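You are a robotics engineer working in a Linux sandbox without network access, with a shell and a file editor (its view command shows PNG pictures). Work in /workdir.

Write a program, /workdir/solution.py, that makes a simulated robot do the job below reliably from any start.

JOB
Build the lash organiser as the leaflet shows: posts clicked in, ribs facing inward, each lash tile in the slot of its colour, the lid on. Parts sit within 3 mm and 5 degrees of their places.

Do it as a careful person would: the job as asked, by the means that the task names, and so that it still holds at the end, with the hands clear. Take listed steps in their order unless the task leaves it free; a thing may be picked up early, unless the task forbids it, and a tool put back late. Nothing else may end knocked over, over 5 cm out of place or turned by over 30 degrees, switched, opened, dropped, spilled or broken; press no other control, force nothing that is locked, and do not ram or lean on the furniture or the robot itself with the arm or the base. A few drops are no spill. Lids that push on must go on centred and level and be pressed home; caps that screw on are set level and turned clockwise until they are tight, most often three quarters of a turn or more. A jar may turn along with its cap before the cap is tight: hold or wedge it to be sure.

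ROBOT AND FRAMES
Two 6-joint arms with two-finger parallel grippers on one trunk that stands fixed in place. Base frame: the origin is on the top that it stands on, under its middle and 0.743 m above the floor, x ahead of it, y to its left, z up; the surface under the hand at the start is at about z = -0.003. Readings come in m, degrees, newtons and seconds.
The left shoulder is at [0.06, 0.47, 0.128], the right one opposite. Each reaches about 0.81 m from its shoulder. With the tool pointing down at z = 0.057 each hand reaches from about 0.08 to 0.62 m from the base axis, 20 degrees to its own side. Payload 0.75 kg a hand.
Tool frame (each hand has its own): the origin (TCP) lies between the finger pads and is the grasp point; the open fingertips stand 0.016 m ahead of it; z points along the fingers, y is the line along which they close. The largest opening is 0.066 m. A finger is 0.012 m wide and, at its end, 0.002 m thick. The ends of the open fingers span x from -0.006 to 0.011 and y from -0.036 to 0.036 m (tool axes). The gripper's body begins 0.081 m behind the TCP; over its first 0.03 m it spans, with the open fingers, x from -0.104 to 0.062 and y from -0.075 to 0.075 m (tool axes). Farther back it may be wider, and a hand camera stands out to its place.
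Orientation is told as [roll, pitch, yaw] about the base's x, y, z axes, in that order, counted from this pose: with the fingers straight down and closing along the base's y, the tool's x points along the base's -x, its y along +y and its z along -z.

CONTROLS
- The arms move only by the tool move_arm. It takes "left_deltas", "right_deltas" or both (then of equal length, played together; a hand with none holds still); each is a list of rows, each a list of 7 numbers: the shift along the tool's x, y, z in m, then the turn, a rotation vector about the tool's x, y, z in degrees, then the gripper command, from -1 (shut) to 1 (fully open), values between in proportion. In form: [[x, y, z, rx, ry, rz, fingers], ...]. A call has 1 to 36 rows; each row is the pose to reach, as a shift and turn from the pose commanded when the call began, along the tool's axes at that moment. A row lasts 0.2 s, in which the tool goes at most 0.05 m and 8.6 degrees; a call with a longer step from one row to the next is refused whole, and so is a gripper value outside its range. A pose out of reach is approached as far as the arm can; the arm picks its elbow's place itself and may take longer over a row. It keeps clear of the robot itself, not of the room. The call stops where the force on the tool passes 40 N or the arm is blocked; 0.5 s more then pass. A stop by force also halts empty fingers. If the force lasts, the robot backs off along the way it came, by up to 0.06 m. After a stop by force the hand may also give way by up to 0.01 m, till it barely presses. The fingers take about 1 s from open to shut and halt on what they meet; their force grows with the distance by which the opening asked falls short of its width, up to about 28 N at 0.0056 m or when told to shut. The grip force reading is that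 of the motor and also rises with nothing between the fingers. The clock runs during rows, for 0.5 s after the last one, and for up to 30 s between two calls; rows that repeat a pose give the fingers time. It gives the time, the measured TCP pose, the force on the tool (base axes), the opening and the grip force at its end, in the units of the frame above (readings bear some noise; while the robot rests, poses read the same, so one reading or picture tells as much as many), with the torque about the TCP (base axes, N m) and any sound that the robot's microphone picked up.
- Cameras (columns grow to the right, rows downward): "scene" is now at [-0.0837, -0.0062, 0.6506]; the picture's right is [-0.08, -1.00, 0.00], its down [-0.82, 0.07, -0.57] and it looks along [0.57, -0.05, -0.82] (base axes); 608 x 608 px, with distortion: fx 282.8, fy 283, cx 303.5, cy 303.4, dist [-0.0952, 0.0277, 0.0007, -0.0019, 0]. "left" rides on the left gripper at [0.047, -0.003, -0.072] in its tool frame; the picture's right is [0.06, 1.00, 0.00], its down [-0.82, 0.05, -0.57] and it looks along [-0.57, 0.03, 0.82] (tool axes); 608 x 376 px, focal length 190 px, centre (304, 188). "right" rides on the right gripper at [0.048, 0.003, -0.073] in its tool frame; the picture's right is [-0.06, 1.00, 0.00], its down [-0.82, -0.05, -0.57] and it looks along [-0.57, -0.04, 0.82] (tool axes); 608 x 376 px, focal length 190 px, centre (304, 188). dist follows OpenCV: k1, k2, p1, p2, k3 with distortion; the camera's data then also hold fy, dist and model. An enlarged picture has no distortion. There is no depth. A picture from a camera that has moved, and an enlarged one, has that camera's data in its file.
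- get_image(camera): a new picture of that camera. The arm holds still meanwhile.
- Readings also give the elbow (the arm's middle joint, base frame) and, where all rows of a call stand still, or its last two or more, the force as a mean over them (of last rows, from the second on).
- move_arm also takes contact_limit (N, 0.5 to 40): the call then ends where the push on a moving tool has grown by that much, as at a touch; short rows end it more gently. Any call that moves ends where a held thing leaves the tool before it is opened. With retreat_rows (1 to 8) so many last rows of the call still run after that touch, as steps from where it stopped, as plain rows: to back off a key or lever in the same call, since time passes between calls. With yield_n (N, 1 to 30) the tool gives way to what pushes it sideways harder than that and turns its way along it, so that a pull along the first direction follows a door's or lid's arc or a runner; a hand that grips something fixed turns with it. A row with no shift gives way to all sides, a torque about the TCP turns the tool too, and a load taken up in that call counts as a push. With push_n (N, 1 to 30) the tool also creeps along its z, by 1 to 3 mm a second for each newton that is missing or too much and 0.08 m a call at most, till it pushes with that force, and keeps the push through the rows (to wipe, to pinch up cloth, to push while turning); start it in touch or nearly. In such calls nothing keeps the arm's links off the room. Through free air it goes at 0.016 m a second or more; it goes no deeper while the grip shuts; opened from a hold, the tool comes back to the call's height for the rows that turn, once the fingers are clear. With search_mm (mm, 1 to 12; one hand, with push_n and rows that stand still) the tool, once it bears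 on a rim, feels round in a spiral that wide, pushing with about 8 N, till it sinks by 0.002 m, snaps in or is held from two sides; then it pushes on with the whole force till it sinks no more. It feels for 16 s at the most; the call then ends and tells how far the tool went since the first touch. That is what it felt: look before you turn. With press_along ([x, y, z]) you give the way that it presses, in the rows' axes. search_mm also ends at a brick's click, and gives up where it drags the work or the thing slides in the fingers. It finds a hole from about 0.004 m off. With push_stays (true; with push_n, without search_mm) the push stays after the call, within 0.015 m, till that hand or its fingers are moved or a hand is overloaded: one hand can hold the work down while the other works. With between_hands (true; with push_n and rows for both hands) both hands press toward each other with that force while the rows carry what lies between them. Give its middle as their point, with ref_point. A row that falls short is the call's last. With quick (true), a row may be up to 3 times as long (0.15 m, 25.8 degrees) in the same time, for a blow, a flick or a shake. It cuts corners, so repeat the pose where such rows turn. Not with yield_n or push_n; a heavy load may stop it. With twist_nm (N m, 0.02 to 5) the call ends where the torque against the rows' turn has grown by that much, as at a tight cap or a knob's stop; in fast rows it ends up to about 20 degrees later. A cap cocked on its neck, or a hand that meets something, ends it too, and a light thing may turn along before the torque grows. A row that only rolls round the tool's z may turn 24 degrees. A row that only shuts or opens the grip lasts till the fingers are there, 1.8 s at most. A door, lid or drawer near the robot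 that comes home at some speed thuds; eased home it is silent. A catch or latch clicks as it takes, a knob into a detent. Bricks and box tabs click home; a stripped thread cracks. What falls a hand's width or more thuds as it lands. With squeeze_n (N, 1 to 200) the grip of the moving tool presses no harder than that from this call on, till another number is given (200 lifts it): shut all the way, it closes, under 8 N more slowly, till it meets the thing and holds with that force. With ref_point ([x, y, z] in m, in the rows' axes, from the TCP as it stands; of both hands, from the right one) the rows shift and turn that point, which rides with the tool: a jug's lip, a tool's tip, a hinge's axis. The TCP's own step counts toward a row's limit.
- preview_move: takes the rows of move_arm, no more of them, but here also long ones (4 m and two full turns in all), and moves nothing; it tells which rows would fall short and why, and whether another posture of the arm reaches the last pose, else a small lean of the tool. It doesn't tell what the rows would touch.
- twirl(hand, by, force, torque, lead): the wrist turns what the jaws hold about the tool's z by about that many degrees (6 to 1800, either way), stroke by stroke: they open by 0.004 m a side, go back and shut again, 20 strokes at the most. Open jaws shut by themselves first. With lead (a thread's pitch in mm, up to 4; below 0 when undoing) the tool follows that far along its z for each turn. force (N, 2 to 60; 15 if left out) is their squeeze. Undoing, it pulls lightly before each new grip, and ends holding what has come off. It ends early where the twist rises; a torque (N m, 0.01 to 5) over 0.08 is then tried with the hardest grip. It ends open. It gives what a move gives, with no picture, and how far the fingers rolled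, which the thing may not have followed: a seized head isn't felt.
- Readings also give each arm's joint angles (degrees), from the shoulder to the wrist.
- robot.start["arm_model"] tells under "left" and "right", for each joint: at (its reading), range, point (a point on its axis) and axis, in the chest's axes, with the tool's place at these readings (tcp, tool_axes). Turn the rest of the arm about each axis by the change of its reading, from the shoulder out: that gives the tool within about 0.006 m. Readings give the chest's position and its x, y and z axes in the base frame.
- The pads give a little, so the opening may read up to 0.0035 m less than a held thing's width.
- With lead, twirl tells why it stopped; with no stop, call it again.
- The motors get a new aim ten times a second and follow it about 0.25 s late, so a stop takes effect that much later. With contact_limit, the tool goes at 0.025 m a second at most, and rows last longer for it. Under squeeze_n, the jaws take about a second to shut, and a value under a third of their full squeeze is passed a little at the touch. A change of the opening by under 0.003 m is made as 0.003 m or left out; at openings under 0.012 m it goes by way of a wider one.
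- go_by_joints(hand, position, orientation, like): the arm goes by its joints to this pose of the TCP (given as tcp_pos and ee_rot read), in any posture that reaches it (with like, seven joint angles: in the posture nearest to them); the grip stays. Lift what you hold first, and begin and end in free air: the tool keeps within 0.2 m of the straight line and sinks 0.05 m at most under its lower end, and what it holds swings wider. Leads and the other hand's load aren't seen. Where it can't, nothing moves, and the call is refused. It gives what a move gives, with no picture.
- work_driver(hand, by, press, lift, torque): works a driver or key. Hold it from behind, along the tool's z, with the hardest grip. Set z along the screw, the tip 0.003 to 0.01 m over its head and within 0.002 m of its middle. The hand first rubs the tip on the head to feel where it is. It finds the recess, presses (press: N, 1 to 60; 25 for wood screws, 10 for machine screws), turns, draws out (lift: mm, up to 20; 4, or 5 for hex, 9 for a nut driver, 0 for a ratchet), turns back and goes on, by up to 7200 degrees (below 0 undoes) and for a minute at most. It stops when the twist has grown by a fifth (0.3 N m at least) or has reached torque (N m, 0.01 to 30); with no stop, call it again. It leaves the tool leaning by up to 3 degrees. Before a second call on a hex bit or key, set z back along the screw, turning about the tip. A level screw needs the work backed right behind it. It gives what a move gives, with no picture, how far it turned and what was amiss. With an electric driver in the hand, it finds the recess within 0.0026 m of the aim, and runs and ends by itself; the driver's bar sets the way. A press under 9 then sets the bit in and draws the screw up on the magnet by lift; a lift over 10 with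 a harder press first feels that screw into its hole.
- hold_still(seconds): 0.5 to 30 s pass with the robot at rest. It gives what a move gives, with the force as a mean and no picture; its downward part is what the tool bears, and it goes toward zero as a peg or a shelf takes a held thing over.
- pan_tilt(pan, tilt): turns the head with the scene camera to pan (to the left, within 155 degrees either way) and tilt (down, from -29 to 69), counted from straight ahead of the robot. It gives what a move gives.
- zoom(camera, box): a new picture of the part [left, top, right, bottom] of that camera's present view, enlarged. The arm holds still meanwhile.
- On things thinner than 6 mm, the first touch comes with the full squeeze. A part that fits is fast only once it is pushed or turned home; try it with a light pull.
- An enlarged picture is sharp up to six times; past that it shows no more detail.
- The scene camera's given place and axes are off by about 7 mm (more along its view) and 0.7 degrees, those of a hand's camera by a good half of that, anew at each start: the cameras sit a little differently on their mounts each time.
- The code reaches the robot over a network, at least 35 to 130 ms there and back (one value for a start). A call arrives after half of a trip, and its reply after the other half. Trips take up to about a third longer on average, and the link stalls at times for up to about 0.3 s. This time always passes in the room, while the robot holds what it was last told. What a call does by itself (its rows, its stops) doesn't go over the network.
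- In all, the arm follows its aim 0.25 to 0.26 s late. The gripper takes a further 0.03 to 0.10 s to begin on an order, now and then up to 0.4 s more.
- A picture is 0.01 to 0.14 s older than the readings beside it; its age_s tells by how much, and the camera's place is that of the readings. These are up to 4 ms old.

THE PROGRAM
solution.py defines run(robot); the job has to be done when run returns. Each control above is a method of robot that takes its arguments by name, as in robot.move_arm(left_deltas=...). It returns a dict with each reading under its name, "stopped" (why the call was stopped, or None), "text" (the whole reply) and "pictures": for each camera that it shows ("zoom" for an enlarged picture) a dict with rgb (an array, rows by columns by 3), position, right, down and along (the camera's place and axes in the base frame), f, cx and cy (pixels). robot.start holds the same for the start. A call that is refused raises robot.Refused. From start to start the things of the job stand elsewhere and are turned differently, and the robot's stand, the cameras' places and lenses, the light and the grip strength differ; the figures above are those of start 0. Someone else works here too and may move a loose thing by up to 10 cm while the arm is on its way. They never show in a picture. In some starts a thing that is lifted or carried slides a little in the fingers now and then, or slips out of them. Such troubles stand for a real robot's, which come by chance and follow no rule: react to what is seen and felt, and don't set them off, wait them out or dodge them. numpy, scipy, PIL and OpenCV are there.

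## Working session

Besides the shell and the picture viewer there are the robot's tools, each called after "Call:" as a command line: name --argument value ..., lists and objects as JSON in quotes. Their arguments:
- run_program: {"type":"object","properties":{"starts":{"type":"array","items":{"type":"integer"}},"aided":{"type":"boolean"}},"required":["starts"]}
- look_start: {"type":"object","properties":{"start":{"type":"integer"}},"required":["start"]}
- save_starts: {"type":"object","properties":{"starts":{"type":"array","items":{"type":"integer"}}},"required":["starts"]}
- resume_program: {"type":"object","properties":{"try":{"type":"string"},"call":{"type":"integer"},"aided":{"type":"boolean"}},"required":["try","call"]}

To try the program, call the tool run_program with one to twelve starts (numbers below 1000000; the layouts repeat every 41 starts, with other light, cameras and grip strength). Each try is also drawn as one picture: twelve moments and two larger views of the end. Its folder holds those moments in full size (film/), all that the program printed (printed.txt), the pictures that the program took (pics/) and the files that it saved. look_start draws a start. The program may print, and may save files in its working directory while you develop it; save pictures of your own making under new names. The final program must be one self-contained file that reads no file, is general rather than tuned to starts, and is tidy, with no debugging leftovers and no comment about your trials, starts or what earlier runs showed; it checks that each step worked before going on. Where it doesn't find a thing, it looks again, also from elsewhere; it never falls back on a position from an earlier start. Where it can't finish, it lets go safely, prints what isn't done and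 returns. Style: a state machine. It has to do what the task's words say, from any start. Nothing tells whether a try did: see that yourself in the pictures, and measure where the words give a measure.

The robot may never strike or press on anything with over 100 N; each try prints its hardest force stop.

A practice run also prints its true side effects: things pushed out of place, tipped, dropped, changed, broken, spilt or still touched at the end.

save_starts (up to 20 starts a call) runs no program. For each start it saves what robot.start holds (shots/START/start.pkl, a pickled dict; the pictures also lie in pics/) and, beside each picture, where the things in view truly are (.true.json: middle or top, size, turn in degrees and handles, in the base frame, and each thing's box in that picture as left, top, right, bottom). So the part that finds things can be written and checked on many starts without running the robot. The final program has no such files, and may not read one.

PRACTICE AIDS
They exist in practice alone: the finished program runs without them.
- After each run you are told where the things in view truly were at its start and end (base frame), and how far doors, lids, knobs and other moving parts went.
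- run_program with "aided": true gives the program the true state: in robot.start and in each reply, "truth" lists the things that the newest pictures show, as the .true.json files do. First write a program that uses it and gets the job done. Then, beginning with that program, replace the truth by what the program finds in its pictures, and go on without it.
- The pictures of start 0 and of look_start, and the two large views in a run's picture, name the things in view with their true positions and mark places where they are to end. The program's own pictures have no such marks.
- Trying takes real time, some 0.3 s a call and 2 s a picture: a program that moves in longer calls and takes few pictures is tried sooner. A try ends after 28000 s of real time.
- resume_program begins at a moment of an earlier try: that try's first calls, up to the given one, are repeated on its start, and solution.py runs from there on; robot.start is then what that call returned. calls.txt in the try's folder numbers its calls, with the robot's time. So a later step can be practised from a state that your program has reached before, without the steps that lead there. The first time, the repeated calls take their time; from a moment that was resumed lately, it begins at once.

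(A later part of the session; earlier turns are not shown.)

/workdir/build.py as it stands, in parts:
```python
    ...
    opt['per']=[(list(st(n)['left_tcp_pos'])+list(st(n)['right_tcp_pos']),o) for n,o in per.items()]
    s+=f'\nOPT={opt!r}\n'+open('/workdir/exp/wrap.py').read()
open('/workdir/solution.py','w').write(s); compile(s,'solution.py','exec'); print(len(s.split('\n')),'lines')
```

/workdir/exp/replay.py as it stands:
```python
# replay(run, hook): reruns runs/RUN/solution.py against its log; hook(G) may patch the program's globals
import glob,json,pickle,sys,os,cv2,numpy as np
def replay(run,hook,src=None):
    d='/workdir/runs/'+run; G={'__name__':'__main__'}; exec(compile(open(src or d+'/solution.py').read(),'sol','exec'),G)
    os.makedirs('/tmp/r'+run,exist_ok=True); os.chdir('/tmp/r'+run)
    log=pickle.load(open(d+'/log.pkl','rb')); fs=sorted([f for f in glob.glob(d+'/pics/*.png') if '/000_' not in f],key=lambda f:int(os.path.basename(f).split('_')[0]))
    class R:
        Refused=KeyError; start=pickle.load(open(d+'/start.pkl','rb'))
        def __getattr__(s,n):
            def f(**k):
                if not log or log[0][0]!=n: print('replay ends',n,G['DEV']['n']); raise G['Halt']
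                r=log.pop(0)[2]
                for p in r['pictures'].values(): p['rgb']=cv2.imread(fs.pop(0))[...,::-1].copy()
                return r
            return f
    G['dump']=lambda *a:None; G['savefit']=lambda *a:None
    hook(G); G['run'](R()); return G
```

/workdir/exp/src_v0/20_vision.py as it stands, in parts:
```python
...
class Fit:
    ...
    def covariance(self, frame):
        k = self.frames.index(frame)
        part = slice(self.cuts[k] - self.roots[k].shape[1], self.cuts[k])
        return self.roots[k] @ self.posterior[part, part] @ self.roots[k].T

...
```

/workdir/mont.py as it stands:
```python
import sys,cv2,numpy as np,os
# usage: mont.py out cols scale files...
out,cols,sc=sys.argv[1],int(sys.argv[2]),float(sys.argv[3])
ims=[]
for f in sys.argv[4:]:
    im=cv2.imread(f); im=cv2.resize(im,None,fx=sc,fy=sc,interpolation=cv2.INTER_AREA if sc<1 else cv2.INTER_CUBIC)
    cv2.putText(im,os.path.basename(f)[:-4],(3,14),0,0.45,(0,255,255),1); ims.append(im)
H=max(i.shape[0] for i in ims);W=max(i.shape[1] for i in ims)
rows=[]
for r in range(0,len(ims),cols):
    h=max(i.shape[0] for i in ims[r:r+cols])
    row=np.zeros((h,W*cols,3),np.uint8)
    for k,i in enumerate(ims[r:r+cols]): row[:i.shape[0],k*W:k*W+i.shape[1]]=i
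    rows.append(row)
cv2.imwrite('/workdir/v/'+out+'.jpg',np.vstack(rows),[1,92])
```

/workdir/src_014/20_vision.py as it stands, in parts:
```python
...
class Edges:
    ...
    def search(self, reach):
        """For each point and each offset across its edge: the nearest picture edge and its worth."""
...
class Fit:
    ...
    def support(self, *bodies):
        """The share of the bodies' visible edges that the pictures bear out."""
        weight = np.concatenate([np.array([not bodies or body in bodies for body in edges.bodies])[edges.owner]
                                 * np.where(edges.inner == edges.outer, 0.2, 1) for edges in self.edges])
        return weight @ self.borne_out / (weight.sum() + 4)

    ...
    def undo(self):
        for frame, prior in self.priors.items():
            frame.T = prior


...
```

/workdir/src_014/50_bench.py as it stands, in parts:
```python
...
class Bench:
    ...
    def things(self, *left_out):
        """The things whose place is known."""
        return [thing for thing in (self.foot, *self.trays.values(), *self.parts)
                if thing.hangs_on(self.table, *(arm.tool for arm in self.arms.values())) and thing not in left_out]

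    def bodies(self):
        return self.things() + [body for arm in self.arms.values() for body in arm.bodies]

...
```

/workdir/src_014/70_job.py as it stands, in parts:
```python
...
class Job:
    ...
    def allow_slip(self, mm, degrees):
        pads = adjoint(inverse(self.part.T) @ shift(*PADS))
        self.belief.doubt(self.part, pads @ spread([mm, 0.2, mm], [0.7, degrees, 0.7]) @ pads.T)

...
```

View /workdir/v/a.jpg

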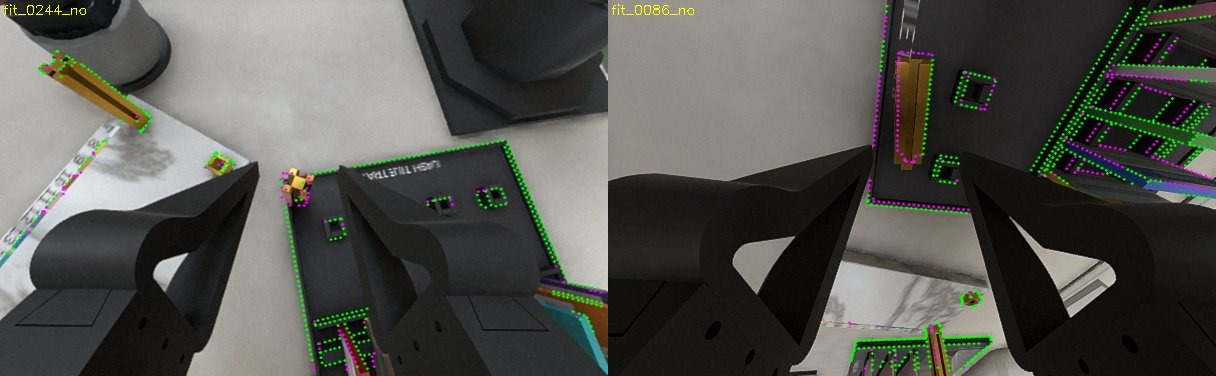

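```bash
cd /workdir && cat > exp/sup.py <<'EOF'
import re,glob,sys,collections,numpy as np
D=collections.defaultdict(list)
for pre in sys.argv[1:]:
  for f in glob.glob(f'/workdir/runs/{pre}_*/dev.txt'):
    st=''
    for l in open(f):
        m=re.match(r'\[\d+\] (\w+)',l)
        if m and m.group(1).islower(): st=m.group(1)
        m=re.search(r'\[(\d+)\].*fit (ok|no).*\*([a-z ]+):([\d.]+)/(\d+)',l)
        if m and st in('pick','carry','enter','push_down','hand_over'): D[m.group(3),'pick' if st=='pick' else 'held'].append((float(m.group(4)),f.split('/')[3]+':'+m.group(1)))
for k in sorted(D):
    v=sorted(D[k]); print(k,len(v),'med %.2f'%np.median([a for a,_ in v]),' '.join('%.2f@%s'%(a,b.replace('_start','/')) for a,b in v[:3]))
EOF
python3 exp/sup.py 013 014; python3 mont.py a 1 1.2 runs/014_start16/fit_0463_ok.jpg
```

```text
('blue tile', 'held') 101 med 0.87 0.56@013/2:660 0.68@014/17:572 0.69@014/12:621
('blue tile', 'pick') 16 med 0.89 0.81@014/17:549 0.89@013/0:1269 0.89@013/10:604
('end panel', 'held') 373 med 0.92 0.32@013/0:975 0.62@013/5:739 0.64@013/0:1037
('end panel', 'pick') 37 med 0.90 0.46@013/5:331 0.55@014/19:334 0.70@013/6:311
('green tile', 'held') 44 med 0.79 0.60@013/2:724 0.63@013/2:714 0.69@014/11:734
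('green tile', 'pick') 14 med 0.90 0.77@014/11:704 0.80@013/4:618 0.82@014/17:621
('lid', 'held') 42 med 0.91 0.81@013/6:670 0.83@014/16:856 0.88@014/16:869
('lid', 'pick') 14 med 0.87 0.77@013/6:659 0.82@014/19:704 0.84@014/11:749
('orange tile', 'held') 54 med 0.90 0.75@014/17:432 0.76@013/4:438 0.77@013/0:1143
('orange tile', 'pick') 16 med 0.90 0.85@014/17:403 0.87@014/16:543 0.89@013/10:427
('pink tile', 'held') 51 med 0.90 0.70@013/10:562 0.78@013/6:514 0.80@014/18:510
('pink tile', 'pick') 16 med 0.90 0.85@014/17:472 0.89@013/10:533 0.89@013/2:550
('post', 'held') 144 med 0.97 0.86@014/3:98 0.89@014/18:94 0.89@014/19:251
('post', 'pick') 88 med 0.91 0.00@013/10:130 0.15@014/16:244 0.22@013/7:107
('purple tile', 'held') 50 med 0.80 0.59@013/2:618 0.67@013/10:592 0.69@013/10:600
('purple tile', 'pick') 16 med 0.91 0.85@014/17:507 0.86@013/4:519 0.88@013/10:566
('red tile', 'held') 52 med 0.83 0.68@014/14:486 0.69@013/4:471 0.71@014/15:486
('red tile', 'pick') 16 med 0.86 0.62@014/16:629 0.70@014/15:465 0.73@013/10:460
('side panel', 'held') 120 med 0.93 0.31@013/9:214 0.82@014/19:297 0.83@013/5:257
('side panel', 'pick') 38 med 0.94 0.70@014/19:301 0.77@013/5:262 0.88@014/14:208
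('teal tile', 'held') 42 med 0.73 0.49@013/2:677 0.49@013/2:686 0.58@014/11:691
('teal tile', 'pick') 14 med 0.90 0.81@013/6:592 0.84@014/11:665 0.86@013/2:664
('white tile', 'held') 54 med 0.72 0.31@014/16:475 0.46@014/11:463 0.46@014/16:463
('white tile', 'pick') 16 med 0.81 0.75@013/10:356 0.75@014/19:408 0.77@013/2:402
('yellow tile', 'held') 48 med 0.91 0.68@013/4:401 0.75@013/0:1103 0.75@014/15:416
('yellow tile', 'pick') 16 med 0.89 0.82@014/18:376 0.84@013/10:392 0.86@014/17:369
```

View /workdir/v/a.jpg

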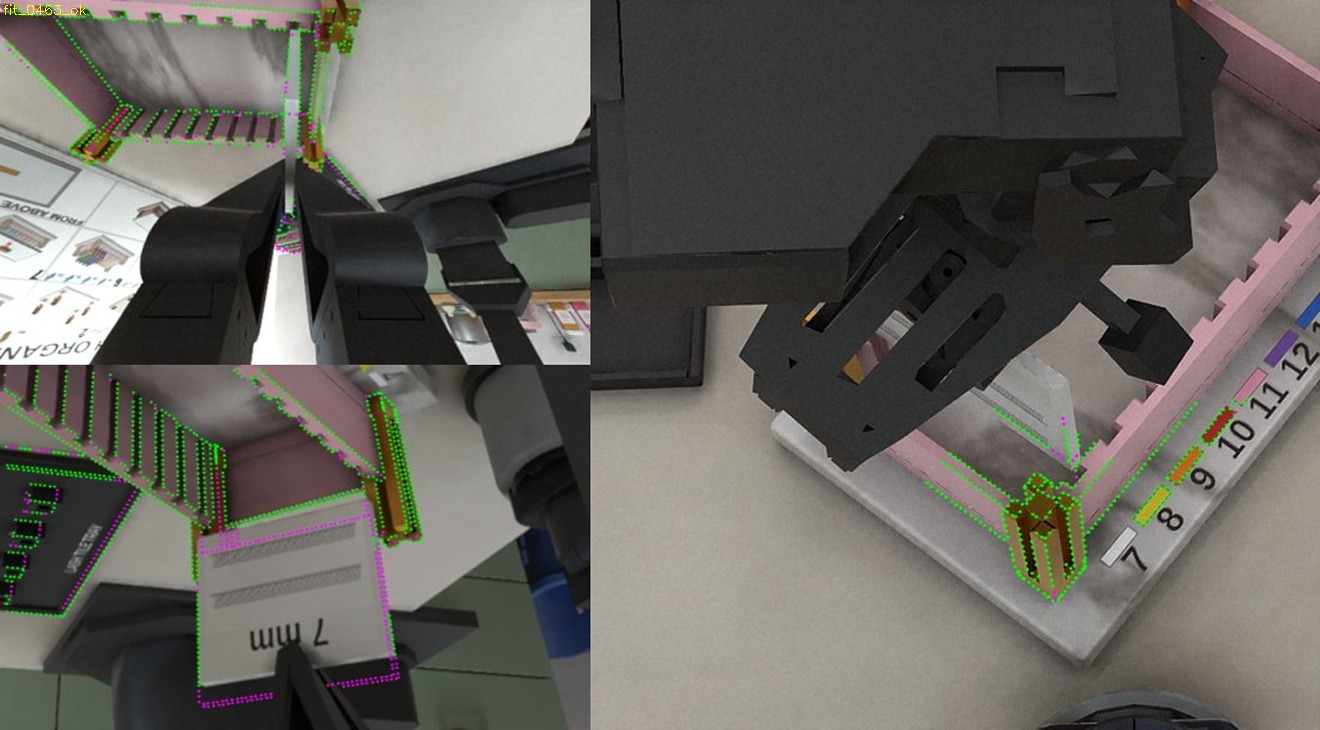

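```bash
cd /workdir && cat > /tmp/t.py <<'EOF'
import sys; sys.path.insert(0,'/workdir/exp')
from replay import *
def hook(G):
    B=G['Bench']; old=B.confirm
    def confirm(s,views,*wanted,starts=80):
        j=G['DEV']['job']
        if len(views)==3 and j.arm.held is not None:
            cov=s.belief.covariance.copy(); res=[]
            for wide in (0,1):
                if wide: j.allow_slip(6,10)
                f=G['Fit'](views,s.bodies(),s.things(),s.belief,starts); res.append((f.support(j.part),G['inverse'](s.foot.world)@j.part.world,f.support(s.foot))); f.undo()
            s.belief.covariance=cov
            d=G['md'](G['untwist'](G['inverse'](res[0][1])@res[1][1]))
            if res[0][0]<0.66 or np.abs(d).max()>0.6: print(G['DEV']['n'],j.part.name,'%.2f %.2f foot %.2f'%(res[0][0],res[1][0],res[1][2]),np.round(d,1),flush=True)
        return old(s,views,*wanted,starts=starts)
    B.confirm=confirm
replay(sys.argv[1],hook)
EOF
export OMP_NUM_THREADS=1 OPENBLAS_NUM_THREADS=1; (for r in 014_start11 013_start2; do python3 /tmp/t.py $r; done > /tmp/a.txt 2>&1) & (for r in 014_start16 014_start17; do python3 /tmp/t.py $r; done > /tmp/b.txt 2>&1); wait; cat /tmp/a.txt /tmp/b.txt
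```

```text
pick: the post is not where it was
454 white tile 0.61 0.61 foot 0.96 [-0. -0.  0.  0. -0. -0.]
463 white tile 0.47 0.48 foot 0.92 [ 0.1  0.  -0.   0.  -0.1 -0. ]
691 teal tile 0.57 0.57 foot 0.98 [ 0. -0. -0. -0. -0. -0.]
seated 18 calls 782 real 149
618 purple tile 0.59 0.58 foot 0.87 [ 0.3 -0.  -0.1 -0.  -0.2 -0. ]
660 blue tile 0.57 0.58 foot 0.81 [ 0.1 -0.  -0.1 -0.1 -0.1 -0. ]
677 teal tile 0.51 0.54 foot 0.85 [ 0.5  0.1 -0.2 -0.1 -0.3 -0.3]
686 teal tile 0.49 0.50 foot 0.82 [ 0.3 -0.1 -0.1 -0.1 -0.2 -0. ]
695 teal tile 0.59 0.58 foot 0.79 [ 0.2 -0.  -0.1 -0.  -0.1 -0. ]
714 green tile 0.64 0.65 foot 0.85 [ 0.8 -0.1 -0.2 -0.1 -0.5 -0.2]
724 green tile 0.61 0.61 foot 0.79 [ 0.8 -0.1 -0.3 -0.1 -0.4 -0.1]
seated 18 calls 776 real 131
drag: the foot is not where it was
pick: the post is not where it was
463 white tile 0.46 0.70 foot 0.94 [ 0.   0.  -7.9  0.1 -0.1  0.1]
475 white tile 0.31 0.78 foot 0.96 [-11.9   0.7  -6.6   0.6  12.    0.1]
501 white tile 0.62 0.62 foot 0.98 [ 0. -0.  0. -0. -0.  0.]
seated 18 calls 881 real 175
drag: the foot is not where it was
seated 18 calls 696 real 133
```

```bash
cd /workdir && python3 mont.py a 1 1.0 runs/014_start11/fit_0463_ok.jpg runs/013_start2/fit_0686_ok.jpg
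```

```text
(no output)
```

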